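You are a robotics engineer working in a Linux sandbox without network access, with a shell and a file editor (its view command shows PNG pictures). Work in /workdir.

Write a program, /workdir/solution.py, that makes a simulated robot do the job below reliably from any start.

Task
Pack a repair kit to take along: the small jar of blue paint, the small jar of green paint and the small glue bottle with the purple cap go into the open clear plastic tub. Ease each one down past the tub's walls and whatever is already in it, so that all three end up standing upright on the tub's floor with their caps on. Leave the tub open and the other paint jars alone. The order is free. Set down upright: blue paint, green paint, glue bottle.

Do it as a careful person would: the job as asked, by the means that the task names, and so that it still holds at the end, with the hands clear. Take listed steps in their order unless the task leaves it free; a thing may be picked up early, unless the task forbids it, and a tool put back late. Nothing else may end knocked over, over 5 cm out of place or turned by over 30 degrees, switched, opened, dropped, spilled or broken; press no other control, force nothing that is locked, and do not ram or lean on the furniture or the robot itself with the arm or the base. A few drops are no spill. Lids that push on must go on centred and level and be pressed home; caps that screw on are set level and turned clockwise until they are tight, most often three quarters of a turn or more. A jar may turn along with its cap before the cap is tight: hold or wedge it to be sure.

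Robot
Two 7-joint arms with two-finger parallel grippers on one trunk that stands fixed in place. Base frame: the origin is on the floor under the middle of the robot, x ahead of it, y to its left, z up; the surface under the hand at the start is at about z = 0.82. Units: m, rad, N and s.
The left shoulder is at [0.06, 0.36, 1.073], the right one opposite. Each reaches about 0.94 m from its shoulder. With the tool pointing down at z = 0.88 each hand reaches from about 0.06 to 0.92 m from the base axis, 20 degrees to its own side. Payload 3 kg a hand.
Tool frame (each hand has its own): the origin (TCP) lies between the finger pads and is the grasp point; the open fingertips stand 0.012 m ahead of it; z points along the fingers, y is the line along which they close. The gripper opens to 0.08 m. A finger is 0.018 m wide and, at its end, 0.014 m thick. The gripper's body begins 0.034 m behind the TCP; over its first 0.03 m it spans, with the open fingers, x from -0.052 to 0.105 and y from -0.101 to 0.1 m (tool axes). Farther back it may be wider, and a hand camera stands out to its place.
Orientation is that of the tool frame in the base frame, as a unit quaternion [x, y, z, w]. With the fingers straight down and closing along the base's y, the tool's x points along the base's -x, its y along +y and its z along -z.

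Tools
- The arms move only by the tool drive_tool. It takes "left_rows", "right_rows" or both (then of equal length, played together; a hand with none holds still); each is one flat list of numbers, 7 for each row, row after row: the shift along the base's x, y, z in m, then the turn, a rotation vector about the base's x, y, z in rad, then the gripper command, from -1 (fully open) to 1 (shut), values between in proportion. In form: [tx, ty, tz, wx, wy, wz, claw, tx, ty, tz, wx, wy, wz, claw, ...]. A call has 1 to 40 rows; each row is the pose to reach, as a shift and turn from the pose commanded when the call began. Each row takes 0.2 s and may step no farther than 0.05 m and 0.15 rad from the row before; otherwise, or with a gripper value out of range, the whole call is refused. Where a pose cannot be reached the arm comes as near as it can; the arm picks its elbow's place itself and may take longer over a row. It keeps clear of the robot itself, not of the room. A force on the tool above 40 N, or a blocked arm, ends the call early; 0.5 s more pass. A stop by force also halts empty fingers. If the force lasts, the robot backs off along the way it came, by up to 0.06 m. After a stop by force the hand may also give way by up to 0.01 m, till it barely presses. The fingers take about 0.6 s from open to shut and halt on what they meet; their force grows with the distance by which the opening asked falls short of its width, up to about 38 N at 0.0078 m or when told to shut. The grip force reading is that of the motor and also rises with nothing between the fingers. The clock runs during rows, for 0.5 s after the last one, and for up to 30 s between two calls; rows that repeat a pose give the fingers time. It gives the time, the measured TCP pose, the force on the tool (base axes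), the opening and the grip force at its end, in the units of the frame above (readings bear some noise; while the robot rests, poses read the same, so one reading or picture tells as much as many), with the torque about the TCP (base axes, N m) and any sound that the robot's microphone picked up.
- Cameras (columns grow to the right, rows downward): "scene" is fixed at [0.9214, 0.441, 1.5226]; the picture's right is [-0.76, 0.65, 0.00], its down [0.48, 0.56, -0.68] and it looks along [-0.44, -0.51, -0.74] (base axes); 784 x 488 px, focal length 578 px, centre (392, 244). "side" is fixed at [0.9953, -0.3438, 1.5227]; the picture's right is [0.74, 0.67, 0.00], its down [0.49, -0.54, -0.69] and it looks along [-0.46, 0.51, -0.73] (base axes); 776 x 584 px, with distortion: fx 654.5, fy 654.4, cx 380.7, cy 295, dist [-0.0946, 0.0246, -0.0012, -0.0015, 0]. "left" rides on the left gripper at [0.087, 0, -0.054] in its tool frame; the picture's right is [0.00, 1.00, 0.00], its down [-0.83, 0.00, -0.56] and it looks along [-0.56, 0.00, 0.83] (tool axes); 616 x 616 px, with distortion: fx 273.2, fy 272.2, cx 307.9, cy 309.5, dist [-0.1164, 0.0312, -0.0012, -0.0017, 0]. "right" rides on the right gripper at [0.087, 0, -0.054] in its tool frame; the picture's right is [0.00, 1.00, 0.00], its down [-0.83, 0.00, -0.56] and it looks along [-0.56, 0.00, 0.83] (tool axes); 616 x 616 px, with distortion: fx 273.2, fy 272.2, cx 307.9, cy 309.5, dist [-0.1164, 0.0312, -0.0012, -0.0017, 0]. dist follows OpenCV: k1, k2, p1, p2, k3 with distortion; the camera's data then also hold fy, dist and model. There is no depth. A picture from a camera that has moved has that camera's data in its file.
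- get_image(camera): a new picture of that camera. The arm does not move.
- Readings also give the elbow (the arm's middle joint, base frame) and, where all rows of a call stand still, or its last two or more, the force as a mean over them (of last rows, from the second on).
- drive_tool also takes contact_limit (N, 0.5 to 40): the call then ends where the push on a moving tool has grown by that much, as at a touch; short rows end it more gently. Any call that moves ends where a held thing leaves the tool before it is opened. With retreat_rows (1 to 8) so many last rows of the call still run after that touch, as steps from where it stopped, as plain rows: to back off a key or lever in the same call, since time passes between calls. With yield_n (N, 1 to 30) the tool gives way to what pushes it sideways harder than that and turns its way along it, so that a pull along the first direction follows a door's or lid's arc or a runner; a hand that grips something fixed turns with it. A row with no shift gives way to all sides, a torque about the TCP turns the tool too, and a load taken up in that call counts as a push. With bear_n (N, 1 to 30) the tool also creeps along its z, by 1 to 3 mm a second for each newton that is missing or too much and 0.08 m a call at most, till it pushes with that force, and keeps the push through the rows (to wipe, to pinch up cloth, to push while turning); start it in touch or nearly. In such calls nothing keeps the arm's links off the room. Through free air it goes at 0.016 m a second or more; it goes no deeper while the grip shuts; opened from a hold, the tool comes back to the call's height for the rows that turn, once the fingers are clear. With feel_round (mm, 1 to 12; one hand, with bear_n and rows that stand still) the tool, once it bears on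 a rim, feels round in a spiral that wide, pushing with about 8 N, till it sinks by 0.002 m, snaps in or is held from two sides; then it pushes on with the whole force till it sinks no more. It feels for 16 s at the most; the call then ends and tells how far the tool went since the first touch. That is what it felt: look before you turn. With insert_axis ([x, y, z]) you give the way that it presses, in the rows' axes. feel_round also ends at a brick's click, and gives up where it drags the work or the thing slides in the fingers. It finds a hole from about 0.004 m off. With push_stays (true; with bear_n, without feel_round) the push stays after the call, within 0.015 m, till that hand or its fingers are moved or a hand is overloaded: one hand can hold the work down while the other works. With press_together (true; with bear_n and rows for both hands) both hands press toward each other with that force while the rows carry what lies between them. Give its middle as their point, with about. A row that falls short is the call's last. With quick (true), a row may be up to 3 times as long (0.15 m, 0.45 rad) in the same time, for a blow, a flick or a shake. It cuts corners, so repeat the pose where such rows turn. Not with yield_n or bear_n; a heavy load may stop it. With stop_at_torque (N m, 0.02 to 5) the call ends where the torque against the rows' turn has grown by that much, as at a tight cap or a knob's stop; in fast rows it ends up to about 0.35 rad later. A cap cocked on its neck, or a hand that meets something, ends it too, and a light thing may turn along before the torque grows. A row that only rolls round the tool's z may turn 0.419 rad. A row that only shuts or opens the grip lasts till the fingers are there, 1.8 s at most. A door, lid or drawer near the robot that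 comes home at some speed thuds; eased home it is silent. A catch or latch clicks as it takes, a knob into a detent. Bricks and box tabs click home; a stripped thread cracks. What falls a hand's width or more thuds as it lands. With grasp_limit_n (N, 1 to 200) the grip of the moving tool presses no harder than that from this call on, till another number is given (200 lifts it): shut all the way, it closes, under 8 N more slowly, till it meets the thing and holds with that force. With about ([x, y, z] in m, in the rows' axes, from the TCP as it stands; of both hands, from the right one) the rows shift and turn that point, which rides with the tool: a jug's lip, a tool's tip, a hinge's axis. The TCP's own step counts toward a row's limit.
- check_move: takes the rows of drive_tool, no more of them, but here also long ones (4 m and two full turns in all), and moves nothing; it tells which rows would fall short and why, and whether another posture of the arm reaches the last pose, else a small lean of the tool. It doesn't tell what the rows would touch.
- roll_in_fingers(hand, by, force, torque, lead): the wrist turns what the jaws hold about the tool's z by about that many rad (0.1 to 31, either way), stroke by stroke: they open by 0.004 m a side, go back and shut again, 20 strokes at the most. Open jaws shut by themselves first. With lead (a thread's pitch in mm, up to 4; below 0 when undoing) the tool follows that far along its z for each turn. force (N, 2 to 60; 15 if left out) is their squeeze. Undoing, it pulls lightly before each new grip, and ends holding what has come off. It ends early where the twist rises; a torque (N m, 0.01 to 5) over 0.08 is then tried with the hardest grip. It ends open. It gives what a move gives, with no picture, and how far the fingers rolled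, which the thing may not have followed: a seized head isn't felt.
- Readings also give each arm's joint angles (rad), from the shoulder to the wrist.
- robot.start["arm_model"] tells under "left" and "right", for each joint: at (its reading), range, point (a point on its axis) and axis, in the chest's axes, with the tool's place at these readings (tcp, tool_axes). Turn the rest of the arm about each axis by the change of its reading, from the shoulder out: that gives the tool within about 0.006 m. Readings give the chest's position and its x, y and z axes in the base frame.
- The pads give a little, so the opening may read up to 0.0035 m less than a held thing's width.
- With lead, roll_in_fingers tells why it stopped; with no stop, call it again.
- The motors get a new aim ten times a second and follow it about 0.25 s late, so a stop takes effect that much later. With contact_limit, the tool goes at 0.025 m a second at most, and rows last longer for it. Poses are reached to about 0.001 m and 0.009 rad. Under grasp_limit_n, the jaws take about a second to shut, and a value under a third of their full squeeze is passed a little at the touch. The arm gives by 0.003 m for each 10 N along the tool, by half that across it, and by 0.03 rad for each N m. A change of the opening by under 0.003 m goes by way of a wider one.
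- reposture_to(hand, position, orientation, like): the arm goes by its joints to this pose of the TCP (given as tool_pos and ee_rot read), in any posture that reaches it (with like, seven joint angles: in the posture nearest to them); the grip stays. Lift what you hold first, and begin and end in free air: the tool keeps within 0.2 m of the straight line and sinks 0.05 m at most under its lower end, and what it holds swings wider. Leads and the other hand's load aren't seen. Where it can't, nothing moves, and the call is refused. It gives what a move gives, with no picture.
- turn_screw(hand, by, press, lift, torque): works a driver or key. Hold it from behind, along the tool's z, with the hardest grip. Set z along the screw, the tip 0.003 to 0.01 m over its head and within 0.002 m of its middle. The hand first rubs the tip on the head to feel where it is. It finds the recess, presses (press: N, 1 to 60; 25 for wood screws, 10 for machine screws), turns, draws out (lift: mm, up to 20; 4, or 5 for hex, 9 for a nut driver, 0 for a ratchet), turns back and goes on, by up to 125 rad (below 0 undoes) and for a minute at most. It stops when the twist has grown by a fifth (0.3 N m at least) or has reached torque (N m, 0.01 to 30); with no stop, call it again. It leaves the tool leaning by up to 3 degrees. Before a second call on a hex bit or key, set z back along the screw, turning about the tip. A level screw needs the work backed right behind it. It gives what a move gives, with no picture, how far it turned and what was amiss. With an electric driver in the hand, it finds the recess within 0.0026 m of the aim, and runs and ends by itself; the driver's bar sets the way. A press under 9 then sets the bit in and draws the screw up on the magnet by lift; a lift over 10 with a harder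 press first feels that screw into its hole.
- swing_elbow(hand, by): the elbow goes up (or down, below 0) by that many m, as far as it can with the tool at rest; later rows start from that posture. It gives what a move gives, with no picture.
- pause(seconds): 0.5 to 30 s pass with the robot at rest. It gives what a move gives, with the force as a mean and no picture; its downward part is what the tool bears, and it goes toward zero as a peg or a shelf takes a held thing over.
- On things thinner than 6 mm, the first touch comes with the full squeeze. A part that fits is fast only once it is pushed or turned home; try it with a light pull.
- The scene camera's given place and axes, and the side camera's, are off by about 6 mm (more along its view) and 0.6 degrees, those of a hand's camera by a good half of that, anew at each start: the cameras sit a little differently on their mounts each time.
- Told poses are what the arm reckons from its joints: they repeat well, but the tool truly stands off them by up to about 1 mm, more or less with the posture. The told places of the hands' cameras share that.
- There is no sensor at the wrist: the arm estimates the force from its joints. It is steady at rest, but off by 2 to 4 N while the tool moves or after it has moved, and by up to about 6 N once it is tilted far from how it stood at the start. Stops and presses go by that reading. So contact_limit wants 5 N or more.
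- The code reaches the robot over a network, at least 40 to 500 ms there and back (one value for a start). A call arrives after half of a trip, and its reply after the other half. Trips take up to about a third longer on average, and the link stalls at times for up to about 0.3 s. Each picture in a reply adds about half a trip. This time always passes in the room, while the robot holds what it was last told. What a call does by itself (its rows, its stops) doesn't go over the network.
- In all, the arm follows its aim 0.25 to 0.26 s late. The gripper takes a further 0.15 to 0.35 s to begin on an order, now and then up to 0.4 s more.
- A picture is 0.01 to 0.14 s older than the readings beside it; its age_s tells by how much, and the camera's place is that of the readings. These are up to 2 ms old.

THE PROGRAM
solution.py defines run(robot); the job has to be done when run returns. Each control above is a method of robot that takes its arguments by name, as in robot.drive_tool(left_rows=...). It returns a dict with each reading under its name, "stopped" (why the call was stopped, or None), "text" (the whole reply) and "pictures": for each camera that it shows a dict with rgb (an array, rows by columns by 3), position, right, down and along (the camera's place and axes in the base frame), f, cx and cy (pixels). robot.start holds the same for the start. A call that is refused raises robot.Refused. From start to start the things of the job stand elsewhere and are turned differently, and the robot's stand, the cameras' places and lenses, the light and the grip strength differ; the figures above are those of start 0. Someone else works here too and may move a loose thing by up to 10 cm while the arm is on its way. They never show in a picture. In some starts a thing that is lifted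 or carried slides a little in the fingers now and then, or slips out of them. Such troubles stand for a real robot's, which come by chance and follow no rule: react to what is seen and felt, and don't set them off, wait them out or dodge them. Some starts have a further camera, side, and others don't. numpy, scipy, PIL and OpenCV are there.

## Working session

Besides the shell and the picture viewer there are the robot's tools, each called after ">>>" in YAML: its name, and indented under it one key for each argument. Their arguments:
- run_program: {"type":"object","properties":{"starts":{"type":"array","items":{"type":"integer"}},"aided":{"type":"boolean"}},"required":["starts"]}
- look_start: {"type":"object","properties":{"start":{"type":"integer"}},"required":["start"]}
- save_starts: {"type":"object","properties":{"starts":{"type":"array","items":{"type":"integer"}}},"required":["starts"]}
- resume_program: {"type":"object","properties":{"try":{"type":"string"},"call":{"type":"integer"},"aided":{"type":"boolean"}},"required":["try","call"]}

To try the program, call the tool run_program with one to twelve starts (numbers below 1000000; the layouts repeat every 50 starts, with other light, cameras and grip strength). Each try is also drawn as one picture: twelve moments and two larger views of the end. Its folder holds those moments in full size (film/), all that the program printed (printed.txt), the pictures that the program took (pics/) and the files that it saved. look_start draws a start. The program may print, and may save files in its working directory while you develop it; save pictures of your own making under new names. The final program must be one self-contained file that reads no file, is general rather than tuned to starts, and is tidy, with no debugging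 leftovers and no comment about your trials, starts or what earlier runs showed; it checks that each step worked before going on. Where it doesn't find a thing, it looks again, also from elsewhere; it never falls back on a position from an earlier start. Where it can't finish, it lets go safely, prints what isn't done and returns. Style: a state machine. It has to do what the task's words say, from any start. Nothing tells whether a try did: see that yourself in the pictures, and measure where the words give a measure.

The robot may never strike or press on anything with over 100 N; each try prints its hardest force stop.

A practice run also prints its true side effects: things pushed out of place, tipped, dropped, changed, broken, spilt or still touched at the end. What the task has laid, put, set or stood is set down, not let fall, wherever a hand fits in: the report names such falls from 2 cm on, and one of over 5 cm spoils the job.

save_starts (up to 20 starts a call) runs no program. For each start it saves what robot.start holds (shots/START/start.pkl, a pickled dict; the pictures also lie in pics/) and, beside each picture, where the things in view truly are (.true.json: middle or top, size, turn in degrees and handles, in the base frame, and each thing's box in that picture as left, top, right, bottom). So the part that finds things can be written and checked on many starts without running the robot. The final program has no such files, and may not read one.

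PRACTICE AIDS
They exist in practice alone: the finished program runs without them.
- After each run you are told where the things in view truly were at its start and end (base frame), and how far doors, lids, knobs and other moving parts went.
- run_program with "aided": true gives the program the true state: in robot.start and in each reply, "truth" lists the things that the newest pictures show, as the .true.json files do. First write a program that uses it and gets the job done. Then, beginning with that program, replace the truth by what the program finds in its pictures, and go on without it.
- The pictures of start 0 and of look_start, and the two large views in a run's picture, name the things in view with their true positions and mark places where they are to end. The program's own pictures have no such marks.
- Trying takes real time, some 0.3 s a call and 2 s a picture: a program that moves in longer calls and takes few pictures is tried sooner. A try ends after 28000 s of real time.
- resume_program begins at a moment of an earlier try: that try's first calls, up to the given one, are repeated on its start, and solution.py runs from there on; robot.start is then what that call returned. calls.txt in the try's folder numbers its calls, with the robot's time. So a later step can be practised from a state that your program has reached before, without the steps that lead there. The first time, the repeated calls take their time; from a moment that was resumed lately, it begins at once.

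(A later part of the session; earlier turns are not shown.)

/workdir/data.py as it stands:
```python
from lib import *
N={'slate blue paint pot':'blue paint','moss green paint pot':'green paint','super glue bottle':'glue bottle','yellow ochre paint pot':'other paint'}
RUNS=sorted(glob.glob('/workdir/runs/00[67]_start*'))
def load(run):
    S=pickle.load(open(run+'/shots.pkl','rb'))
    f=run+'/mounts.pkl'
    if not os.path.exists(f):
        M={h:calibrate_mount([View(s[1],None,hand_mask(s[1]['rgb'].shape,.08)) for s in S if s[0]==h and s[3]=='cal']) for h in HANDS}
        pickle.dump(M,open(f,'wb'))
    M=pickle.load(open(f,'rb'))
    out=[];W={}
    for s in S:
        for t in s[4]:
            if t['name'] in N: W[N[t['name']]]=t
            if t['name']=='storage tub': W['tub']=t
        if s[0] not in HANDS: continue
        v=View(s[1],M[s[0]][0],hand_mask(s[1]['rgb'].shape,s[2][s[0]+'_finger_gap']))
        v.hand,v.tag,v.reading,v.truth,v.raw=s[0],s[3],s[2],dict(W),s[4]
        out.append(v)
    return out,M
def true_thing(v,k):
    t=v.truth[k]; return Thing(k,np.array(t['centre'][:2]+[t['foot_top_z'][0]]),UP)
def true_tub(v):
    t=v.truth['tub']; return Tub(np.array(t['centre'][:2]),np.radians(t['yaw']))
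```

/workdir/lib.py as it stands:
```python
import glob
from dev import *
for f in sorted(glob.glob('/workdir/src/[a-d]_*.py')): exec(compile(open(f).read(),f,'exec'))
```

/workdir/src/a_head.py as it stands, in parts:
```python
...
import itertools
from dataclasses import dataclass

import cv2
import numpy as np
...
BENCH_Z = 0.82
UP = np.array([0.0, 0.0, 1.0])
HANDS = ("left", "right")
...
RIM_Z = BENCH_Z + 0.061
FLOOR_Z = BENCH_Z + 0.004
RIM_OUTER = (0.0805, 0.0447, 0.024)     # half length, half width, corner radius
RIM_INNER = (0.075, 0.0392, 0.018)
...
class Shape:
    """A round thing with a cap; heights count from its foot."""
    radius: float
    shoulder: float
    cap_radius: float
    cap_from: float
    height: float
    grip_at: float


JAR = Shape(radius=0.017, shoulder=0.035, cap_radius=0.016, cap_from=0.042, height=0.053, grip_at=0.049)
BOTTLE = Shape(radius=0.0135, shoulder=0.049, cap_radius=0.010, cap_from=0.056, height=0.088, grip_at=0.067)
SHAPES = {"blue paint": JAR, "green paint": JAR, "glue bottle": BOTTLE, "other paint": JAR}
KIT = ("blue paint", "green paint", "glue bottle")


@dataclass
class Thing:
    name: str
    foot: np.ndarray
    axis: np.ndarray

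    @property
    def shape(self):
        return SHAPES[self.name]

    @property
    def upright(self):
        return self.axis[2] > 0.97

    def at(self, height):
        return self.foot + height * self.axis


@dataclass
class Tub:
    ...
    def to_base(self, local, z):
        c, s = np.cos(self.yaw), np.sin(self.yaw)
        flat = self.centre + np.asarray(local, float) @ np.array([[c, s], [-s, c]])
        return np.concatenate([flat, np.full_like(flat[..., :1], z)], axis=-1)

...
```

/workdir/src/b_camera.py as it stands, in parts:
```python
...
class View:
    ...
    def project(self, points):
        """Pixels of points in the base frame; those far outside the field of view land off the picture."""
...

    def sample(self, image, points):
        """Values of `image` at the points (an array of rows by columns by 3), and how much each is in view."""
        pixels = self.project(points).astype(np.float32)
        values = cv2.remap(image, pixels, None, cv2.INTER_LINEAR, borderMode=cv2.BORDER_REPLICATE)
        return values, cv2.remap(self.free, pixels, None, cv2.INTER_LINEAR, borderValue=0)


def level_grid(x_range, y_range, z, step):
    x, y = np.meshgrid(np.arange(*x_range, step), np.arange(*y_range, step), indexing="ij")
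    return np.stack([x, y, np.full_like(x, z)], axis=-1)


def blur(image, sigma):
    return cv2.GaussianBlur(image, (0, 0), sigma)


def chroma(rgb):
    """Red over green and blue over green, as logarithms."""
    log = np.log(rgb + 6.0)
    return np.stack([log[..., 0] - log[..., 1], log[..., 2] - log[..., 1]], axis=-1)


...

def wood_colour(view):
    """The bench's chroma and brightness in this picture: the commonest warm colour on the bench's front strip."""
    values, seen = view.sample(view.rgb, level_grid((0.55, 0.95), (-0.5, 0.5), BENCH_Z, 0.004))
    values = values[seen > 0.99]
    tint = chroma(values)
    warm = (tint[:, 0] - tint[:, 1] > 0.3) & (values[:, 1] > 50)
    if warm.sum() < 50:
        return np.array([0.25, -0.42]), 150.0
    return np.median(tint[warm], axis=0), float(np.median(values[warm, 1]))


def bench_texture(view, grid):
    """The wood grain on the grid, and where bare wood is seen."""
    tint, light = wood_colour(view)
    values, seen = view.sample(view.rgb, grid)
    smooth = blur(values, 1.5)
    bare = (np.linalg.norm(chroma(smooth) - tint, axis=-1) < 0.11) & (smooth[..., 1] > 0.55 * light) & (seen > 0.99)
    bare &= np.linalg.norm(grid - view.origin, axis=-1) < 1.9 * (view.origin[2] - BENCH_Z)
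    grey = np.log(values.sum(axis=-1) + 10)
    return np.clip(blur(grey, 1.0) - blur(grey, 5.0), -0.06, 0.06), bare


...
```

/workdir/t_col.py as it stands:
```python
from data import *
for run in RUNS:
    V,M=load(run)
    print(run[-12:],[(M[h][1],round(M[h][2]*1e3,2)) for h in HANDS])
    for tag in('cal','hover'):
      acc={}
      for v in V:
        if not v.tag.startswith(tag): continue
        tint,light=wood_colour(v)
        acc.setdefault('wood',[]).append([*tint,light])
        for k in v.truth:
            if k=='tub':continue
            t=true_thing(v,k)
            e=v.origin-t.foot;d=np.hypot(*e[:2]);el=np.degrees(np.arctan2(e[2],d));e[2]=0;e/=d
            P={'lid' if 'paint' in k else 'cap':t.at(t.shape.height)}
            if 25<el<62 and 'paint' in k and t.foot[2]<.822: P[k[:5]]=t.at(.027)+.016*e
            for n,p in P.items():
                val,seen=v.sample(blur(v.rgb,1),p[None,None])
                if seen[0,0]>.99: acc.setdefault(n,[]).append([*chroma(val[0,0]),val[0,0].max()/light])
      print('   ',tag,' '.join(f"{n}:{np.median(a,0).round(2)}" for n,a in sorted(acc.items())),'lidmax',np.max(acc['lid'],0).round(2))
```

View /workdir/v/a.png

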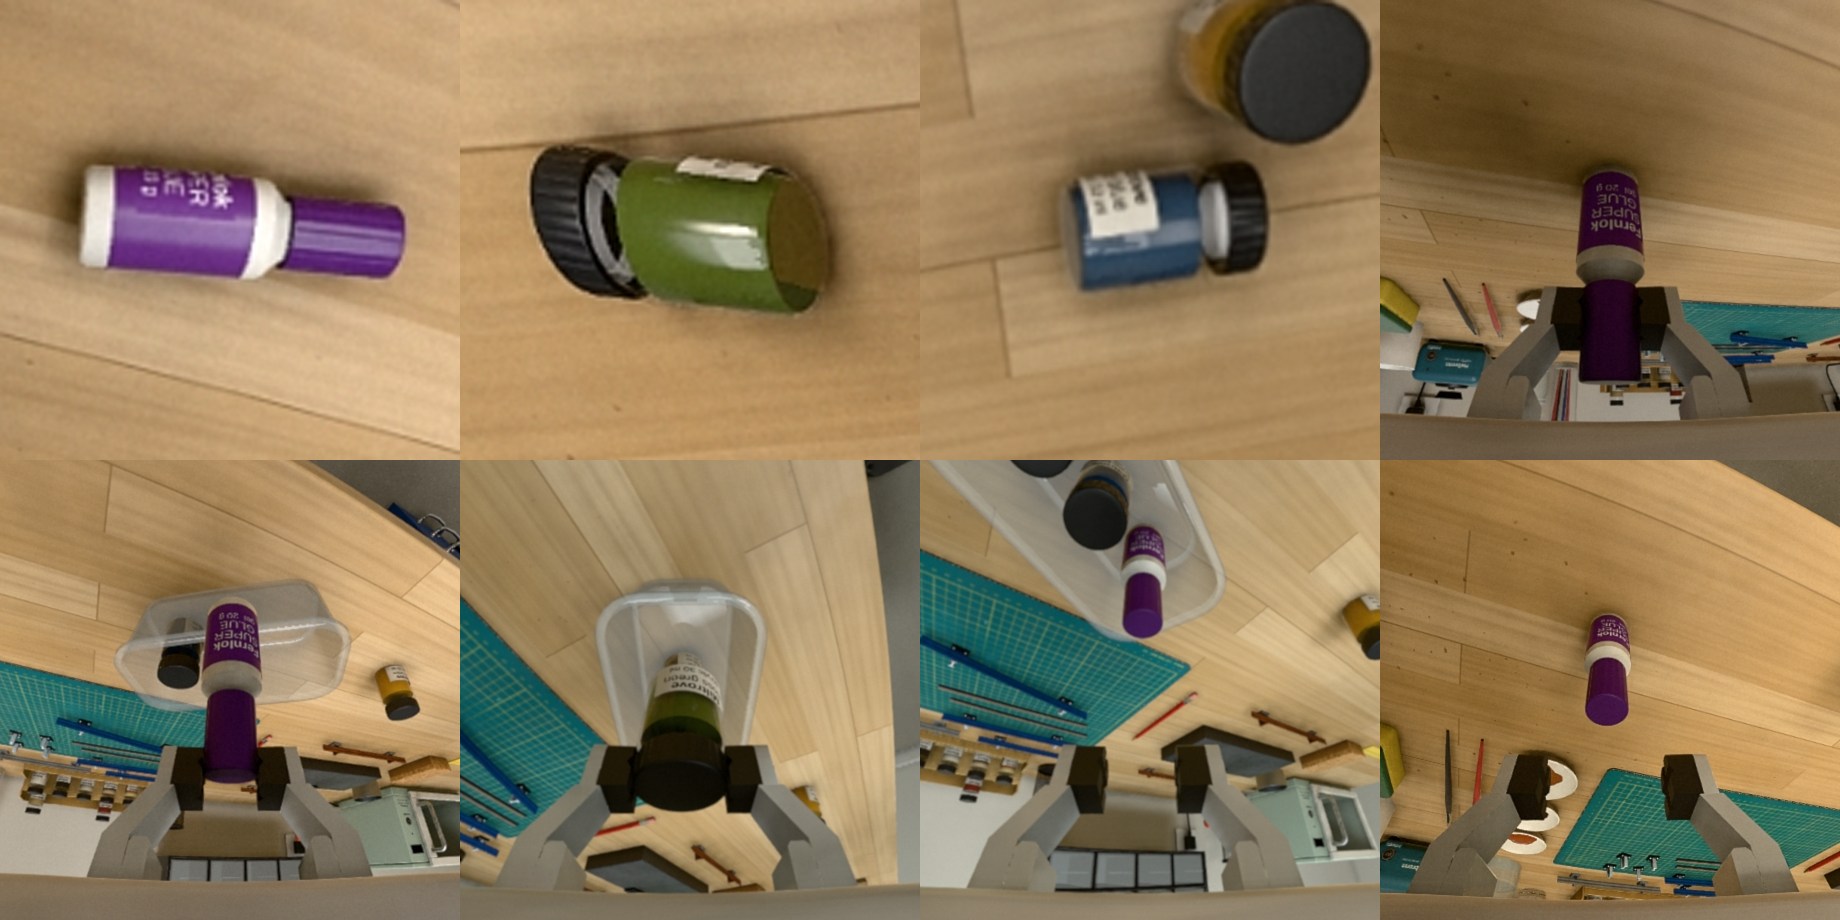

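```bash
cd /workdir && python3 - <<'EOF'
import re
s=open('src/a_head.py').read()
s=s.replace('''    grip_at: float


JAR = Shape(radius=0.017, shoulder=0.035, cap_radius=0.016, cap_from=0.042, height=0.053, grip_at=0.049)
BOTTLE = Shape(radius=0.0135, shoulder=0.049, cap_radius=0.010, cap_from=0.056, height=0.088, grip_at=0.067)
''','''    grip_at: float
    band: tuple     # the coloured part of the body: from, to, radius
    tones: tuple    # how the cap and the band look

    @property
    def cap_middle(self):
        return (self.cap_from + self.height) / 2


JAR = Shape(radius=0.017, shoulder=0.035, cap_radius=0.016, cap_from=0.042, height=0.053, grip_at=0.049,
            band=(0.002, 0.035, 0.0162), tones=("dark", "not wood"))
BOTTLE = Shape(radius=0.0135, shoulder=0.049, cap_radius=0.010, cap_from=0.056, height=0.088, grip_at=0.066,
               band=(0.007, 0.045, 0.0135), tones=("purple", "purple"))
''')
s=s.replace('''    @property
    def upright(self):
        return self.axis[2] > 0.97
''','''    @property
    def upright(self):
        return self.axis[2] > 0.97

    @property
    def tilt(self):
        return float(np.arccos(np.clip(self.axis[2], -1, 1)))

    @property
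    def heading(self):
        return float(np.arctan2(self.axis[1], self.axis[0]))
''')
s=s.replace('from dataclasses import dataclass\n','from dataclasses import dataclass\nfrom functools import cached_property\n')
open('src/a_head.py','w').write(s)
s=open('src/b_camera.py').read()
s=s.replace('''    def sample(self, image, points):
        """Values of `image` at the points (an array of rows by columns by 3), and how much each is in view."""
        pixels = self.project(points).astype(np.float32)
        values = cv2.remap(image, pixels, None, cv2.INTER_LINEAR, borderMode=cv2.BORDER_REPLICATE)
        return values, cv2.remap(self.free, pixels, None, cv2.INTER_LINEAR, borderValue=0)
''','''    def read(self, image, pixels):
        """Values of `image` at the pixels (an array of rows by columns by 2), and how much each is in view."""
        pixels = pixels.astype(np.float32)
        values = cv2.remap(image, pixels, None, cv2.INTER_LINEAR, borderMode=cv2.BORDER_REPLICATE)
        return values, cv2.remap(self.free, pixels, None, cv2.INTER_LINEAR, borderValue=0)

    def sample(self, image, points):
        return self.read(image, self.project(points))

    @cached_property
    def wood(self):
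        """The bench's chroma and brightness in this picture: the middle of the warm colours on the bench."""
        values, seen = self.sample(self.rgb, level_grid(*BENCH_AREA, BENCH_Z, 0.004))
        values = values[seen > 0.99]
        tint = chroma(values)
        warm = (tint[:, 0] - tint[:, 1] > 0.3) & (values[:, 1] > 50)
        if warm.sum() < 50:
            return np.array([0.2, -0.35]), 150.0
        return np.median(tint[warm], axis=0), float(np.median(values[warm, 1]))

    @cached_property
    def tones(self):
        """For each look that tells things apart: how much each pixel has it."""
        tint, light = self.wood
        rgb = blur(self.rgb, 0.7)
        high, low, hue = rgb.max(axis=-1), rgb.min(axis=-1), chroma(rgb)
        return {"dark": ramp((2 * high - low) / light, 0.85, 0.4),
                "purple": ramp(hue.min(axis=-1), 0.05, 0.45),
                "not wood": ramp(np.linalg.norm(hue - np.float32(tint), axis=-1), 0.15, 0.45),
                "pale": np.log(low + 15)}
''')
i=s.index('def wood_colour'); j=s.index('def bench_texture')
s=s[:i]+s[j:]
s=s.replace('tint, light = wood_colour(view)','tint, light = view.wood')
s=s.replace('''def chroma(rgb):''','''def ramp(values, zero_at, one_at):
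    return np.clip((values - zero_at) / (one_at - zero_at), 0, 1)


def chroma(rgb):''')
open('src/b_camera.py','w').write(s)
s=open('src/a_head.py').read()
s=s.replace('UP = np.array','BENCH_AREA = ((0.50, 1.00), (-0.50, 0.55))     # the part of the bench that is searched\nUP = np.array')
open('src/a_head.py','w').write(s)
EOF
cat > src/c_sight.py <<'EOF'


# ---------------------------------------------------------------- finding the things and the tub

def climb(score, start, steps, scales):
    """Pattern search for the best parameters; `score` takes a batch of them and the present scale."""
    best = np.array(start, float)
    pattern = np.array(list(itertools.product(*[(0, -step, step) if step else (0,) for step in steps])))
    for scale in scales:
        for _ in range(5):
            winner = score(best + scale * pattern, scale).argmax()
            best += scale * pattern[winner]
            if winner == 0:
                break
    return best


def edge_contrast(view, tone, outlines, depth, limit=np.inf):
    """For each closed outline: how far the tone inside exceeds that outside, summed along it, and its length in view."""
    pixels = view.project(outlines)
    along = np.roll(pixels, -1, axis=1) - np.roll(pixels, 1, axis=1)
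    length = np.linalg.norm(along, axis=-1, keepdims=True) + 1e-6
    normal = along[..., ::-1] * [1, -1] / length
    normal *= np.sign((normal * length * (pixels - pixels.mean(axis=1, keepdims=True))).sum(axis=(1, 2), keepdims=True))
    offset = normal * np.maximum(depth * view.focal[0] / np.linalg.norm(outlines - view.origin, axis=-1, keepdims=True), 1.0)
    inside, seen_inside = view.read(view.tones[tone], pixels - offset)
    outside, seen_outside = view.read(view.tones[tone], pixels + offset)
    weight = np.minimum(length[..., 0] / 2, 40) * seen_inside * seen_outside
    return (weight * np.clip(inside - outside, -limit, limit)).sum(axis=1), weight.sum(axis=1)


def silhouettes(eye, feet, axes, low, high, radius):
    """The outlines of cylinders as seen from `eye`."""
    height = ((eye - feet) * axes).sum(axis=-1, keepdims=True)
    toward = eye - feet - height * axes
    distance = np.linalg.norm(toward, axis=-1, keepdims=True) + 1e-9
    toward /= distance
    tangent = np.arccos(np.minimum(radius / distance, 1))
    arc, side = np.linspace(-1, 1, 13), np.linspace(low, high, 6)[1:-1]
    near, far = tangent * arc, np.pi - (np.pi - tangent) * arc
    turn = np.hstack([np.where(height > high, far, near), tangent + 0 * side,
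                      np.where(height < low, far, near)[:, ::-1], -tangent + 0 * side])[..., None]
    rise = np.r_[high + 0 * arc, side[::-1], low + 0 * arc, side][:, None]
    return (feet[:, None] + rise * axes[:, None]
            + radius * (np.cos(turn) * toward[:, None] + np.sin(turn) * np.cross(axes, toward)[:, None]))


def likeness(views, shape, feet, axes, depth):
    """How well the outlines of the cap and of the band show in the views (0 to 1 each), and the cap outline's pixels."""
    sums = np.zeros((2, 2, len(feet)))
    for k, part in enumerate(((shape.cap_from, shape.height, shape.cap_radius), shape.band)):
        for view in views:
            sums[k] += edge_contrast(view, shape.tones[k], silhouettes(view.origin, feet, axes, *part), depth)
    return *(sums[:, 0] / (sums[:, 1] + 25)), sums[0, 1]


def match(views, shape, feet, axes, depth):
    cap, band, _ = likeness(views, shape, feet, axes, depth)
    return 0.7 * cap + 0.3 * band


def resting(shape, rests, tub):
    """Feet and axes of things at rest on the bench or in the tub, from rows of the cap's x and y, tilt and heading."""
    tilt, heading = rests[:, 2], rests[:, 3]
    axes = np.stack([np.sin(tilt) * np.cos(heading), np.sin(tilt) * np.sin(heading), np.cos(tilt)], axis=-1)
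    feet = np.c_[rests[:, :2] - shape.cap_middle * axes[:, :2], shape.radius * np.abs(np.sin(tilt))]
    feet[:, 2] += BENCH_Z if tub is None else np.where(tub.outside(feet, RIM_INNER) < 0, FLOOR_Z, BENCH_Z)
    return feet, axes


def settle(views, thing, tub, scales=(4, 2, 1, 0.4)):
    """The thing's pose fitted to the views, from a pose nearby; a standing thing stays standing, a lying one lying."""
    shape = thing.shape
    leaning = not thing.upright and thing.tilt < 1.55
    steps = (0.001, 0.001, 0.04 if leaning else 0, 0 if thing.upright else 0.04)
    rest = climb(lambda rests, scale: match(views, shape, *resting(shape, rests, tub), max(0.001 * scale, 0.0008)),
                 [*thing.at(shape.cap_middle)[:2], thing.tilt, thing.heading], steps, scales)
    feet, axes = resting(shape, rest[None], tub)
    return Thing(thing.name, feet[0], axes[0])


def evidence(views, thing):
    """How well the thing's cap and band show at its pose, and the pixels of cap outline that tell so."""
    return np.ravel(likeness(views, thing.shape, thing.foot[None], thing.axis[None], 0.002))


def cap_spots(views, tone, z, count):
    """The places at height z where the views agree best on a small patch of the tone."""
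    step = 0.003
    grid = level_grid(*BENCH_AREA, z, step)
    values, seen = zip(*(view.sample(view.tones[tone], grid) for view in views))
    mean = (np.array(values) * seen).sum(axis=0) / (np.sum(seen, axis=0) + 0.3)
    patch = blur(mean, 2) - blur(mean, 8)
    cells = np.argwhere((patch == cv2.dilate(patch, np.ones((7, 7), np.uint8))) & (patch > 0.12))
    return [grid[i, j, :2] for i, j in sorted(cells, key=lambda cell: -patch[tuple(cell)])[:count]]


def find_shapes(views, name, tub, count):
    """Up to `count` things of this name's shape, standing, lying or leaning on the tub, the clearest first."""
    shape, found = SHAPES[name], []
    for tilt, handicap in ((0, 0.0), (np.pi / 2, 0.0), (0.5, 0.06), (1.0, 0.06)):
        headings = np.radians(np.arange(0, 360, 20)) if tilt else [0.0]
        z = BENCH_Z + 0.002 + shape.cap_middle * np.cos(tilt) + shape.radius * np.sin(tilt)
        for spot in cap_spots(views, shape.tones[0], z, count + 5):
            if handicap and (tub is None or tub.outside(spot, RIM_OUTER) > 0.04):
                continue
            feet, axes = resting(shape, np.array([[*spot, tilt, heading] for heading in headings]), tub)
            rough = match(views, shape, feet, axes, 0.005)
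            if rough.max() > 0.25:
                thing = settle(views, Thing(name, feet[rough.argmax()], axes[rough.argmax()]), tub, (4, 2, 1))
                cap, band, _ = evidence(views, thing)
                found.append((0.7 * cap + 0.3 * band - handicap, thing))
    kept = []
    for score, thing in sorted(found, key=lambda entry: -entry[0]):
        if score > 0.3 and not any(overlap(thing, other) for other in kept):
            kept.append(thing)
    return [settle(views, thing, tub, (1, 0.4)) for thing in kept[:count]]


def overlap(first, second):
    cores = [np.array([t.at(h) for h in np.linspace(0.012, t.shape.height - 0.006, 4)]) for t in (first, second)]
    return np.linalg.norm(cores[0][:, None] - cores[1], axis=-1).min() < 0.022


def paint_colours(views, jar):
    """The shares of blue, green and other paint among what shows of the jar's paint."""
    across = np.cross(jar.axis, [0.6, 0.48, 0.64])
    across /= np.linalg.norm(across)
    turn = np.linspace(0, 2 * np.pi, 36, endpoint=False)[:, None]
    normals = np.cos(turn) * across + np.sin(turn) * np.cross(jar.axis, across)
    heights = np.linspace(0.006, 0.033, 10)
    points = jar.foot + heights[:, None, None] * jar.axis + JAR.band[2] * normals
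    votes = np.zeros(3)
    for view in views:
        rays = view.origin - points
        rays /= np.linalg.norm(rays, axis=-1, keepdims=True)
        values, seen = view.sample(blur(view.rgb, 0.8), points)
        weight = seen * ((rays * normals).sum(axis=-1) > 0.35)
        (red, blue), light = np.moveaxis(chroma(values) - view.wood[0], -1, 0), values.max(axis=-1) / view.wood[1]
        kinds = ((blue - red > 0.25) & ((light < 0.42) | (blue - red > 0.85)),
                 (blue < -0.3) & (red < -0.02),
                 (blue < -0.55) & (red > 0.07))
        votes += [(weight * kind).sum() for kind in kinds]
    return votes / (votes.sum() + 5)


def rim_outline(outline, tubs):
    """Points round one of the rim's outlines, for rows of the tub's x, y and yaw."""
    length, width, radius = outline
    turn = np.linspace(0, np.pi / 2, 6)
    corner = np.c_[length - radius + radius * np.cos(turn), width - radius + radius * np.sin(turn)]
    quarter = np.r_[[[length, (width - radius) / 2.5]], corner, [[x * (length - radius), width] for x in np.arange(0.86, 0, -0.16)]]
    half = np.r_[quarter, quarter[::-1] * [-1, 1]]
    return np.array([Tub(row[:2], row[2]).to_base(np.r_[half, -half], RIM_Z) for row in tubs])


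def rim_likeness(views, tubs, depth):
    """How well the rim shows as a pale band (about 0 to 1), and the pixels of its outline in view."""
    outer, inner, limit = rim_outline(RIM_OUTER, tubs), rim_outline(RIM_INNER, tubs), 0.15
    contrast, pixels = sum(np.array(edge_contrast(view, "pale", outer, depth, limit)) for view in views)
    inner_contrast = sum(edge_contrast(view, "pale", inner, min(depth, 0.002), limit)[0] for view in views)
    return (contrast - 0.5 * inner_contrast) / limit / (pixels + 100), pixels


def settle_tub(views, tub, scales=(4, 2, 1, 0.4)):
    fit = climb(lambda tubs, scale: rim_likeness(views, tubs, max(0.001 * scale, 0.001))[0],
                [*tub.centre, tub.yaw], (0.001, 0.001, 0.015), scales)
    return Tub(fit[:2], fit[2])


def rim_evidence(views, tub):
    return np.ravel(rim_likeness(views, np.array([[*tub.centre, tub.yaw]]), 0.0015))


def find_tub(views):
    """The tub, from the edges that the views agree on at the rim's height; None if it doesn't show."""
    step, half = 0.002, 50
    grid = level_grid(*BENCH_AREA, RIM_Z, step)
    slopes, cover = np.zeros((2, *grid.shape[:2]), np.float32), 0.5
    for view in views:
        pale, seen = view.sample(view.tones["pale"], grid)
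        slope, seen = np.array(np.gradient(blur(pale, 0.8))), cv2.erode(seen, np.ones((5, 5), np.uint8))
        slopes += seen * slope / np.maximum(np.linalg.norm(slope, axis=0), 0.04)
        cover = cover + seen
    slopes = np.pad(slopes / cover, ((0, 0), (half, half), (half, half)))
    cells = step * np.moveaxis(np.mgrid[-half:half + 1, -half:half + 1], 0, -1)
    guesses = []
    for yaw in np.radians(np.arange(0, 180, 4)):
        inside = blur(np.float32(Tub(np.zeros(2), yaw).outside(cells, RIM_OUTER) < 0), 1.0)
        score = sum(cv2.matchTemplate(a, b, cv2.TM_CCORR) for a, b in zip(slopes, np.gradient(inside)))
        guesses.append((score.max(), Tub(grid[np.unravel_index(score.argmax(), score.shape)][:2], yaw)))
    fits = [settle_tub(views, tub, (2, 1, 0.4)) for _, tub in sorted(guesses, key=lambda guess: -guess[0])[:3]]
    best = max(fits, key=lambda tub: rim_evidence(views, tub)[0])
    return best if rim_evidence(views, best)[0] > 0.3 else None
EOF
cat > t_find.py <<'EOF'
from data import *
import time,sys
for run in RUNS:
    V,M=load(run)
    C=[v for v in V if v.tag=='cal']
    if len(sys.argv)>1: C=[C[int(i)] for i in sys.argv[1].split(',')]
    t0=time.time();tub=find_tub(C);t1=time.time();tt=true_tub(C[-1])
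    s=f"{run[-11:]} tub {((tub.centre-tt.centre)*1e3).round(1)} {(np.degrees(tub.yaw-tt.yaw)+90)%180-90:.1f} e{rim_evidence(C,tub)[0]:.2f}" if tub else 'NO TUB'
    J=find_shapes(C,'other paint',tub,5)+find_shapes(C,'glue bottle',tub,2);t2=time.time()
    for j in J:
        k=min((k for k in C[-1].truth if k!='tub'),key=lambda k:np.linalg.norm(true_thing(C[-1],k).foot-j.foot))
        s+=f" | {k[:3]} {((j.foot-true_thing(C[-1],k).foot)*1e3).round(1)[:2]} t{j.tilt:.1f} {evidence(C,j)[:2].round(2)}"+(f"{paint_colours(C,j).round(1)}" if j.shape is JAR else '')
    print(s,f'{t1-t0:.1f} {t2-t1:.1f}')
EOF
sed -i 's/wood_colour(v)/v.wood/' t_col.py; python3 t_find.py
```

```text
/006_start0 tub [0.4 1. ] -0.6 e0.88 | blu [-0.4 -0.6] t0.0 [0.64 0.07][0.9 0.  0. ] | oth [-0.4 -0.6] t0.0 [0.54 0.26][0. 0. 1.] | gre [-1.  -0.6] t0.0 [0.44 0.14][0. 1. 0.] | glu [1.  0.4] t0.0 [0.75 0.2 ] 1.1 0.6
/006_start6 tub [-2.  0.] 0.5 e1.13 | oth [-1.6 -0.6] t0.0 [0.53 0.31][0. 0. 1.] | blu [-1.6 -0.6] t0.0 [0.6  0.05][0.9 0.  0. ] | gre [-1.6 -1.6] t0.0 [0.44 0.24][0. 1. 0.] | glu [ 0.6 -1.4] t0.0 [0.73 0.26] 1.0 0.6
/007_start1 tub [-0.6  0.4] 0.9 e0.92 | gre [-3.  0.] t0.0 [0.51 0.24][0. 1. 0.] | oth [-1.6 -1. ] t0.0 [0.5  0.22][0. 0. 1.] | blu [-2. -1.] t0.0 [0.49 0.07][0.9 0.  0. ] | glu [ 0.8 -0.4] t0.0 [0.77 0.32] 1.0 0.6
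007_start10 tub [-1.   1.6] -0.5 e0.83 | oth [-1.  -1.6] t0.0 [0.68 0.22][0. 0. 1.] | blu [-2.  -0.6] t0.0 [0.65 0.07][0.9 0.  0. ] | gre [-2. -1.] t0.0 [0.44 0.17][0. 1. 0.] | glu [ 0. -1.] t0.0 [0.8  0.31] 1.0 0.6
007_start11 tub [0.4 1. ] -0.3 e0.84 | oth [-0.4 -1.2] t0.0 [0.62 0.21][0. 0. 1.] | blu [-1.4 -0.6] t0.0 [0.52 0.07][0.9 0.  0. ] | gre [-2.6  1. ] t0.0 [0.47 0.19][0. 1. 0.] | glu [2.4 0. ] t0.0 [0.74 0.32] 1.0 0.6
007_start12 tub [-1.6 -0.4] -0.4 e0.92 | oth [-0.4 -1.4] t0.0 [0.69 0.21][0. 0. 1.] | blu [-1.4 -0.4] t0.0 [0.69 0.13][0.8 0.2 0. ] | gre [-2.4 -2. ] t0.0 [0.53 0.16][0. 1. 0.] | glu [-1.4 -1. ] t0.0 [0.85 0.36] 1.1 0.7
007_start13 tub [-1.6  1. ] 0.6 e0.93 | oth [-0.4  0. ] t0.0 [0.75 0.16][0. 0. 1.] | blu [-1.   0.4] t0.0 [0.7  0.05][0.9 0.  0. ] | gre [-3.   0.6] t0.0 [0.53 0.14][0. 1. 0.] | glu [-1.  1.] t0.0 [0.75 0.29] 1.0 0.7
/007_start2 tub [-1.6  0.4] -0.1 e1.08 | oth [-1.4  0.4] t0.0 [0.65 0.28][0. 0. 1.] | blu [-1.4  0. ] t0.0 [0.7  0.09][0.9 0.  0. ] | gre [-2.4 -0.4] t0.0 [0.47 0.15][0. 1. 0.] | glu [-0.6  1. ] t0.0 [0.75 0.19] 1.0 0.6
/007_start3 tub [0.  0.6] -0.1 e1.00 | oth [ 1.  -2.4] t0.0 [0.5  0.22][0. 0. 1.] | blu [-2.4 -1. ] t0.0 [0.54 0.08][0.6 0.  0.1] | glu [ 0.6 -1.4] t0.0 [0.69 0.21] 1.1 0.7
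/007_start4 tub [-1.4 -1.4] 0.4 e0.86 | blu [-1.  -1.4] t0.0 [0.69 0.1 ][0.8 0.1 0.1] | oth [-1. -1.] t0.0 [0.62 0.26][0. 0. 1.] | gre [-2.  -2.6] t0.0 [0.41 0.16][0. 1. 0.] | glu [ 0.  -1.6] t0.0 [0.74 0.19] 1.1 0.7
/007_start5 tub [-1.4  1. ] 1.5 e0.86 | oth [-1.4 -0.6] t0.0 [0.53 0.24][0. 0. 1.] | blu [-2.  -0.4] t0.0 [0.62 0.05][0.8 0.1 0. ] | gre [-1.6  0. ] t0.0 [0.51 0.18][0. 1. 0.] | glu [0.4 1. ] t0.0 [0.8  0.31] 1.1 0.7
/007_start7 tub [-2.6  0.4] 1.8 e0.59 | oth [ 0. -2.] t0.0 [0.57 0.22][0. 0. 1.] | gre [-2.6 -0.2] t0.0 [0.45 0.26][0. 1. 0.] | blu [-3.  -0.6] t0.0 [0.49 0.09][0.9 0.1 0. ] | glu [ 0.8 -0.6] t0.0 [0.84 0.34] 1.1 0.6
/007_start8 tub [-1.6  0.4] -0.0 e0.92 | oth [-1.  -1.4] t0.0 [0.59 0.26][0. 0. 1.] | blu [-2. -1.] t0.0 [0.62 0.08][0.9 0.  0. ] | gre [-2.4 -1.2] t0.0 [0.56 0.24][0. 1. 0.] | glu [-0.4 -1.4] t0.0 [0.85 0.34] 1.0 0.6
/007_start9 tub [-1.  0.] -0.6 e0.83 | oth [-2.4 -1. ] t0.0 [0.53 0.23][0. 0. 1.] | blu [-3.  -0.6] t0.0 [0.52 0.08][1. 0. 0.] | gre [-2.6 -0.6] t0.0 [0.44 0.25][0. 1. 0.] | glu [ 0. -1.] t0.0 [0.87 0.33] 0.9 0.6
```

```bash
cd /workdir && cat >> data.py <<'EOF'
def overlay(v,things,tub=None,centre=None,half=40,size=400,tone=None):
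    c=v.project(centre).astype(int); k=size/(2*half)
    src=v.rgb[:,:,::-1] if tone is None else np.dstack([v.tones[tone]*255]*3)
    A=np.array([[k,0,-k*(c[0]-half)],[0,k,-k*(c[1]-half)]],float)
    im=cv2.warpAffine(np.ascontiguousarray(src),A,(size,size),flags=cv2.INTER_CUBIC).clip(0,255)
    if tone is None: im=255*(im/255)**.7
    im=im.astype(np.uint8)
    O=[silhouettes(v.origin,t.foot[None],t.axis[None],*p)[0] for t in things for p in((t.shape.cap_from,t.shape.height,t.shape.cap_radius),t.shape.band)]
    if tub: O+=[rim_outline(o,np.array([[*tub.centre,tub.yaw]]))[0] for o in(RIM_OUTER,RIM_INNER)]
    for o in O:
        for p in (v.project(o)-(c-half))*k:
            if abs(p).max()<5000: cv2.circle(im,(int(round(p[0])),int(round(p[1]))),1,(0,0,255),-1)
    return im
EOF
cat > t_ov.py <<'EOF'
from data import *
ims=[]
for run in('007_start3','007_start7'):
    V,M=load('runs/'+run)
    for tag,k in(('cal','green paint'),('hover green','green paint'),('around green','green paint'),('hover blue','blue paint'),('hover glue','glue bottle')):
        v=[v for v in V if v.tag.startswith(tag)][3 if tag=='cal' else 0]; t=true_thing(v,k)
        d=np.linalg.norm(v.origin-t.at(.04))
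        ims.append(overlay(v,[t],None,t.at(.6*t.shape.height),int(t.shape.height*.7*273/d),370))
    ims.extend([])
cv2.imwrite('v/a.png',grid(ims,5))
EOF
python3 t_ov.py
```

```text
(no output)
```

View /workdir/v/a.png

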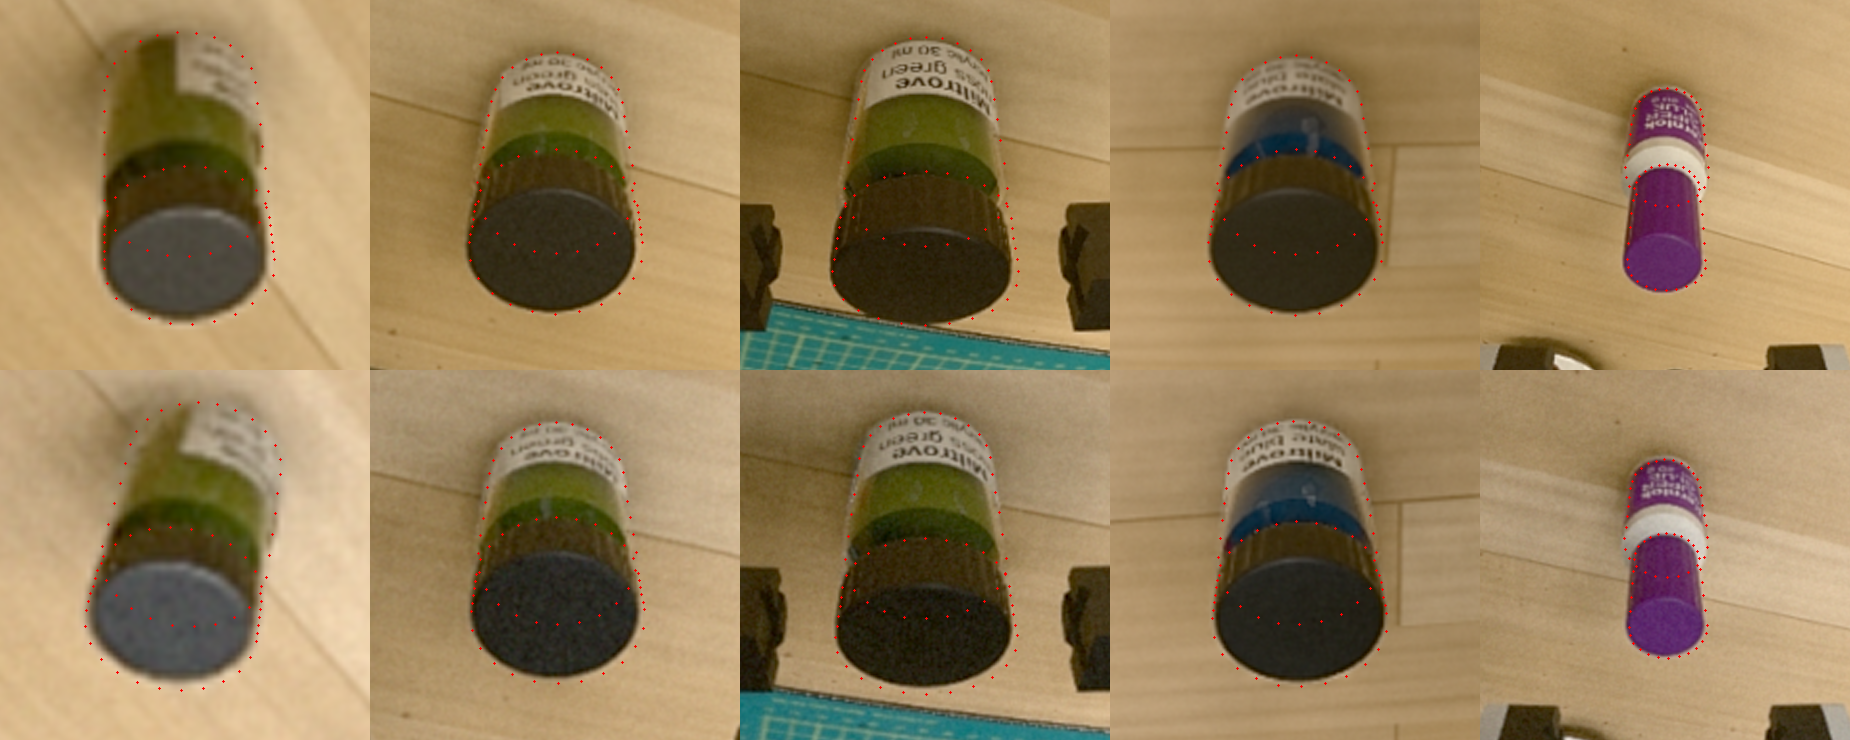

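```bash
cd /workdir && python3 - <<'EOF'
s=open('src/a_head.py').read()
s=s.replace('''    band: tuple     # the coloured part of the body: from, to, radius
    tones: tuple    # how the cap and the band look
''','''    parts: tuple    # the cap and the body's coloured band as they show: from, to, radius
    tones: tuple    # how these two look
''').replace('band=(0.002, 0.035, 0.0162)','parts=((0.042, 0.0525, 0.0156), (0.002, 0.035, 0.016))').replace('band=(0.007, 0.045, 0.0135)','parts=((0.056, 0.0877, 0.0098), (0.007, 0.045, 0.0135))')
open('src/a_head.py','w').write(s)
s=open('src/b_camera.py').read()
s=s.replace('ramp((2 * high - low) / light, 0.85, 0.4)','ramp((1.5 * high - 0.5 * low) / light, 1.15, 0.5)')
open('src/b_camera.py','w').write(s)
s=open('src/c_sight.py').read()
s=s.replace('def edge_contrast(view, tone, outlines, depth, limit=np.inf):','def edge_contrast(view, tone, outlines, depth, limit=1.0, counted=True):')
s=s.replace('* seen_inside * seen_outside\n','* seen_inside * seen_outside * counted\n')
s=s.replace('''def likeness(views''','''def covered(eye, points, feet, axes, low, high, radius):
    """Whether the rays from `eye` through the points also pass through the cylinders."""
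    start, rays, axes = (eye - feet)[:, None], points - eye, axes[:, None]
    rise, climb_rate = (start * axes).sum(axis=-1), (rays * axes).sum(axis=-1) + 1e-9
    start, rays = start - rise[..., None] * axes, rays - climb_rate[..., None] * axes
    nearest = -(start * rays).sum(axis=-1) / ((rays ** 2).sum(axis=-1) + 1e-12)
    reach = (np.clip(rise + nearest * climb_rate, low, high) - rise) / climb_rate
    return np.linalg.norm(start + reach[..., None] * rays, axis=-1) < radius


def likeness(views''')
s=s.replace('''    for k, part in enumerate(((shape.cap_from, shape.height, shape.cap_radius), shape.band)):
        for view in views:
            sums[k] += edge_contrast(view, shape.tones[k], silhouettes(view.origin, feet, axes, *part), depth)
''','''    for view, k in itertools.product(views, (0, 1)):
        outlines = silhouettes(view.origin, feet, axes, *shape.parts[k])
        bare = ~covered(view.origin, outlines, feet, axes, *shape.parts[1 - k])
        sums[k] += edge_contrast(view, shape.tones[k], outlines, depth, counted=bare)
''').replace('JAR.band[2]','JAR.parts[1][2]')
open('src/c_sight.py','w').write(s)
s=open('data.py').read()
s=s.replace('((t.shape.cap_from,t.shape.height,t.shape.cap_radius),t.shape.band)',' t.shape.parts')
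open('data.py','w').write(s)
EOF
python3 t_find.py
```

```text
/006_start0 tub [0.4 1. ] -0.6 e0.88 | oth [0.6 0.6] t0.0 [0.93 0.39][0. 0. 1.] | blu [0.6 0.4] t0.0 [ 0.91 -0.01][0.9 0.  0. ] | gre [0.4 0.4] t0.0 [0.87 0.17][0. 1. 0.] | glu [1.  0.4] t0.0 [0.93 0.2 ] 1.2 1.0
/006_start6 tub [-2.  0.] 0.5 e1.13 | oth [0.  0.4] t0.0 [0.88 0.44][0. 0. 1.] | gre [ 0.  -1.4] t0.0 [0.9  0.23][0. 1. 0.] | blu [0. 0.] t0.0 [0.91 0.03][0.9 0.  0. ] | glu [ 0.4 -1.4] t0.0 [0.84 0.29] 1.2 1.0
/007_start1 tub [-0.6  0.4] 0.9 e0.92 | oth [ 0.  -0.6] t0.0 [0.91 0.35][0. 0. 1.] | gre [-1.  -0.6] t0.0 [0.88 0.25][0. 1. 0.] | blu [ 0. -1.] t0.0 [0.84 0.06][1. 0. 0.] | glu [0. 0.] t0.0 [0.83 0.36] 1.2 0.9
007_start10 tub [-1.   1.6] -0.5 e0.83 | oth [-0.4 -0.6] t0.0 [0.92 0.35][0. 0. 1.] | blu [-0.4 -0.4] t0.0 [0.92 0.04][0.9 0.  0. ] | gre [-0.4 -1.4] t0.0 [0.82 0.22][0. 1. 0.] | glu [ 0. -1.] t0.0 [0.92 0.36] 1.1 0.9
007_start11 tub [0.4 1. ] -0.3 e0.84 | oth [ 1. -1.] t0.0 [0.92 0.32][0. 0. 1.] | gre [-0.4  0.6] t0.0 [0.86 0.19][0. 1. 0.] | blu [ 0.6 -1. ] t0.0 [0.86 0.06][1. 0. 0.] | glu [0.6 0.6] t0.0 [0.85 0.34] 1.1 0.9
007_start12 tub [-1.6 -0.4] -0.4 e0.92 | oth [-0.4  0. ] t0.0 [0.91 0.33][0. 0. 1.] | gre [-1. -1.] t0.0 [0.89 0.24][0. 1. 0.] | blu [ 0.  -0.4] t0.0 [0.87 0.07][0.8 0.1 0. ] | glu [-1.6 -1. ] t0.0 [0.89 0.36] 1.1 1.0
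007_start13 tub [-1.6  1. ] 0.6 e0.93 | oth [0. 1.] t0.0 [0.91 0.25][0. 0. 1.] | gre [-1.4  1. ] t0.0 [0.87 0.16][0. 1. 0.] | blu [0.4 1. ] t0.0 [0.89 0.03][1. 0. 0.] | glu [-1.   1.4] t0.0 [0.89 0.33] 1.1 0.9
/007_start2 tub [-1.6  0.4] -0.1 e1.08 | oth [-0.4  1.6] t0.0 [0.93 0.43][0. 0. 1.] | gre [-1.   0.6] t0.0 [0.89 0.16][0. 1. 0.] | blu [-0.4  0.6] t0.0 [0.9  0.05][0.9 0.  0. ] | glu [-0.6  1. ] t0.0 [0.92 0.19] 1.2 1.0
/007_start3 tub [0.  0.6] -0.1 e1.00 | oth [ 0.  -0.6] t0.0 [0.88 0.46][0. 0. 1.] | gre [ 0.4 -1.4] t0.0 [0.77 0.33][0. 1. 0.] | blu [-0.4 -0.6] t0.0 [0.92 0.  ][0.8 0.  0. ] | glu [ 0.6 -1. ] t0.0 [0.88 0.26] 1.2 1.0
/007_start4 tub [-1.4 -1.4] 0.4 e0.86 | oth [0. 0.] t0.0 [0.93 0.39][0. 0. 1.] | gre [-0.6 -2. ] t0.0 [0.86 0.18][0. 1. 0.] | blu [ 0.  -0.4] t0.0 [0.9  0.04][0.9 0.  0. ] | glu [ 0.  -1.6] t0.0 [0.91 0.19] 1.2 0.9
/007_start5 tub [-1.4  1. ] 1.5 e0.86 | oth [0. 0.] t0.0 [0.93 0.36][0. 0. 1.] | gre [0.  0.6] t0.0 [0.9  0.23][0. 1. 0.] | blu [0.  0.4] t0.0 [0.91 0.03][0.8 0.1 0. ] | glu [0.4 1. ] t0.0 [0.93 0.36] 1.2 1.0
/007_start7 tub [-2.6  0.4] 1.8 e0.59 | oth [-0.6 -1. ] t0.0 [0.91 0.38][0. 0. 1.] | gre [-1. -1.] t0.0 [0.86 0.3 ][0. 1. 0.] | blu [-1.  -0.6] t0.0 [0.85 0.06][0.9 0.1 0. ] | glu [ 0.  -0.6] t0.0 [0.87 0.4 ] 1.2 1.0
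/007_start8 tub [-1.6  0.4] -0.0 e0.92 | oth [ 0.  -0.6] t0.0 [0.92 0.38][0. 0. 1.] | gre [-0.6 -1. ] t0.0 [0.91 0.28][0. 1. 0.] | blu [ 0.  -0.6] t0.0 [0.92 0.06][0.9 0.  0. ] | glu [-0.6 -1. ] t0.0 [0.93 0.39] 1.2 1.0
/007_start9 tub [-1.  0.] -0.6 e0.83 | oth [-0.6 -0.6] t0.0 [0.91 0.38][0. 0. 1.] | gre [-0.6 -1. ] t0.0 [0.83 0.31][0. 1. 0.] | blu [-1.  -0.4] t0.0 [0.87 0.06][1. 0. 0.] | glu [ 0. -1.] t0.0 [0.89 0.39] 1.1 1.0
```

```bash
cd /workdir && cat > t_track.py <<'EOF'
from data import *
E={}
rng=np.random.default_rng(0)
for run in RUNS:
    V,M=load(run)
    for i,v in enumerate(V):
        kind=v.tag.split()[0]
        if kind=='lost':
            tub=true_tub(v)
            for n,c in(('other paint',4),('glue bottle',1)):
                for j in find_shapes([v],n,tub,c): print(run[-11:],n,j.at(.025 if j.shape is JAR else .0425).round(3),np.degrees([j.tilt,j.heading]).round(),evidence([v],j).round(2),paint_colours([v],j).round(1))
            print('   truth',[(t['name'][:14],t['centre']) for t in v.raw if v.tag[5:9] in t['name']])
            continue
        if v.truth['tub']['tilt']>0 or (run.endswith('t9') and 'glue' in v.tag): continue
        tt=true_tub(v)
        if kind in('cal','hover','lifted','over','inside','after'):
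            t=settle_tub([v],Tub(tt.centre+rng.normal(0,.002,2),tt.yaw+rng.normal(0,.02)));e=rim_evidence([v],t)
            if e[1]>200: E.setdefault('tub '+kind,[]).append([*(t.centre-tt.centre)*1e3,np.degrees(t.yaw-tt.yaw),*e,RUNS.index(run),i])
        if kind in('hover','around','after'):
            k=v.tag.split(' ',1)[1]; th=true_thing(v,k)
            t=settle([v],Thing(k,th.foot+[*rng.normal(0,.002,2),0],UP),tt);e=evidence([v],t)
            ax=R.from_quat(v.reading[v.hand+'_ee_rot']).as_matrix()
            E.setdefault(kind+' '+k[-5:],[]).append([*((t.foot-th.foot)@ax*1e3)[:2],*e,RUNS.index(run),i])
for k,a in sorted(E.items()):
    a=np.array(a);print(k,len(a),'mean',a[:,:5].mean(0).round(2),'sd',a[:,:4].std(0).round(2),'min',a[:,:5].min(0).round(2),'max',a[:,:3].max(0).round(2))
pickle.dump(E,open('E.pkl','wb'))
EOF
python3 t_track.py
```

```text
007_start10 other paint [ 0.779 -0.056  0.837] [  90. -100.] [  0.75   0.46 104.1 ] [0.  0.9 0. ]
007_start10 other paint [0.781 0.103 0.849] [0. 0.] [ 0.79 -0.17 99.58] [0. 0. 0.]
   truth [('moss green pai', [0.778, -0.057, 0.837]), ('moss green pot', [0.773, -0.079, 0.837])]
/007_start5 other paint [0.71  0.35  0.845] [0. 0.] [ 0.74  0.13 87.31] [0. 0. 0.]
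/007_start5 other paint [0.752 0.323 0.837] [90. 86.] [ 0.56  0.36 74.23] [0.9 0.  0. ]
   truth [('slate blue pai', [0.754, 0.322, 0.837]), ('slate blue pot', [0.754, 0.345, 0.837])]
/007_start8 glue bottle [ 0.698 -0.177  0.833] [ 90. 102.] [  0.59   0.62 121.52] [0. 0. 0.]
   truth [('super glue bot', [0.7, -0.177, 0.834]), ('super glue cap', [0.693, -0.147, 0.834])]
after ottle 10 mean [ -0.29   0.13   0.79   0.36 111.19] sd [0.79 0.73 0.04 0.08] min [-1.8  -0.85  0.73  0.2  93.23] max [1.26 1.54 0.84]
after paint 25 mean [-1.11 -0.17  0.59 -0.04 87.94] sd [2.69 0.73 0.2  0.21] min [-10.18  -1.79   0.18  -0.23  80.4 ] max [1.42 1.07 0.78]
around ottle 11 mean [  2.32   0.03   0.75   0.45 132.78] sd [5.33 1.39 0.11 0.19] min [-2.63 -2.49  0.46  0.1  21.45] max [14.73  2.09  0.88]
around paint 27 mean [ -0.5   -0.16   0.68  -0.04 139.39] sd [2.66 0.71 0.17 0.22] min [ -7.81  -1.41   0.12  -0.48 103.55] max [10.54  1.89  0.87]
hover ottle 11 mean [ -0.26  -0.11   0.85   0.45 145.08] sd [0.81 0.95 0.02 0.08] min [ -1.58  -1.72   0.82   0.28 120.  ] max [0.84 1.67 0.88]
hover paint 27 mean [ -0.15  -0.14   0.83   0.12 128.73] sd [0.68 0.62 0.01 0.12] min [ -1.92  -1.77   0.8   -0.12 121.24] max [1.12 1.06 0.85]
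tub after 35 mean [ -0.41  -0.27   0.09   1.02 610.22] sd [0.84 1.   0.52 0.07] min [ -2.39  -2.42  -0.84   0.9  410.84] max [0.92 1.66 1.2 ]
tub cal 87 mean [ -1.42   0.49   0.09   0.88 408.57] sd [1.19 2.1  0.72 0.15] min [ -3.99  -4.1   -2.06   0.52 222.  ] max [1.75 4.91 2.3 ]
tub hover 9 mean [ -3.34   1.55   0.21   0.73 332.14] sd [3.33 2.98 1.83 0.13] min [-12.27  -3.48  -2.71   0.57 228.8 ] max [-0.62  5.21  2.8 ]
tub inside 35 mean [ -0.85  -0.76   0.01   0.93 557.82] sd [2.51 2.62 1.59 0.15] min [ -7.35 -11.37  -2.05   0.4  305.6 ] max [5.85 3.25 7.08]
tub lifted 20 mean [ -1.92   0.28  -0.03   0.71 354.19] sd [1.88 3.82 1.72 0.15] min [ -6.33  -9.33  -6.13   0.36 208.11] max [1.34 8.8  2.74]
tub over 36 mean [ -0.6   -0.26   0.03   0.98 639.83] sd [1.22 1.5  0.81 0.1 ] min [ -4.75  -3.84  -1.72   0.74 390.34] max [0.95 5.43 1.98]
```

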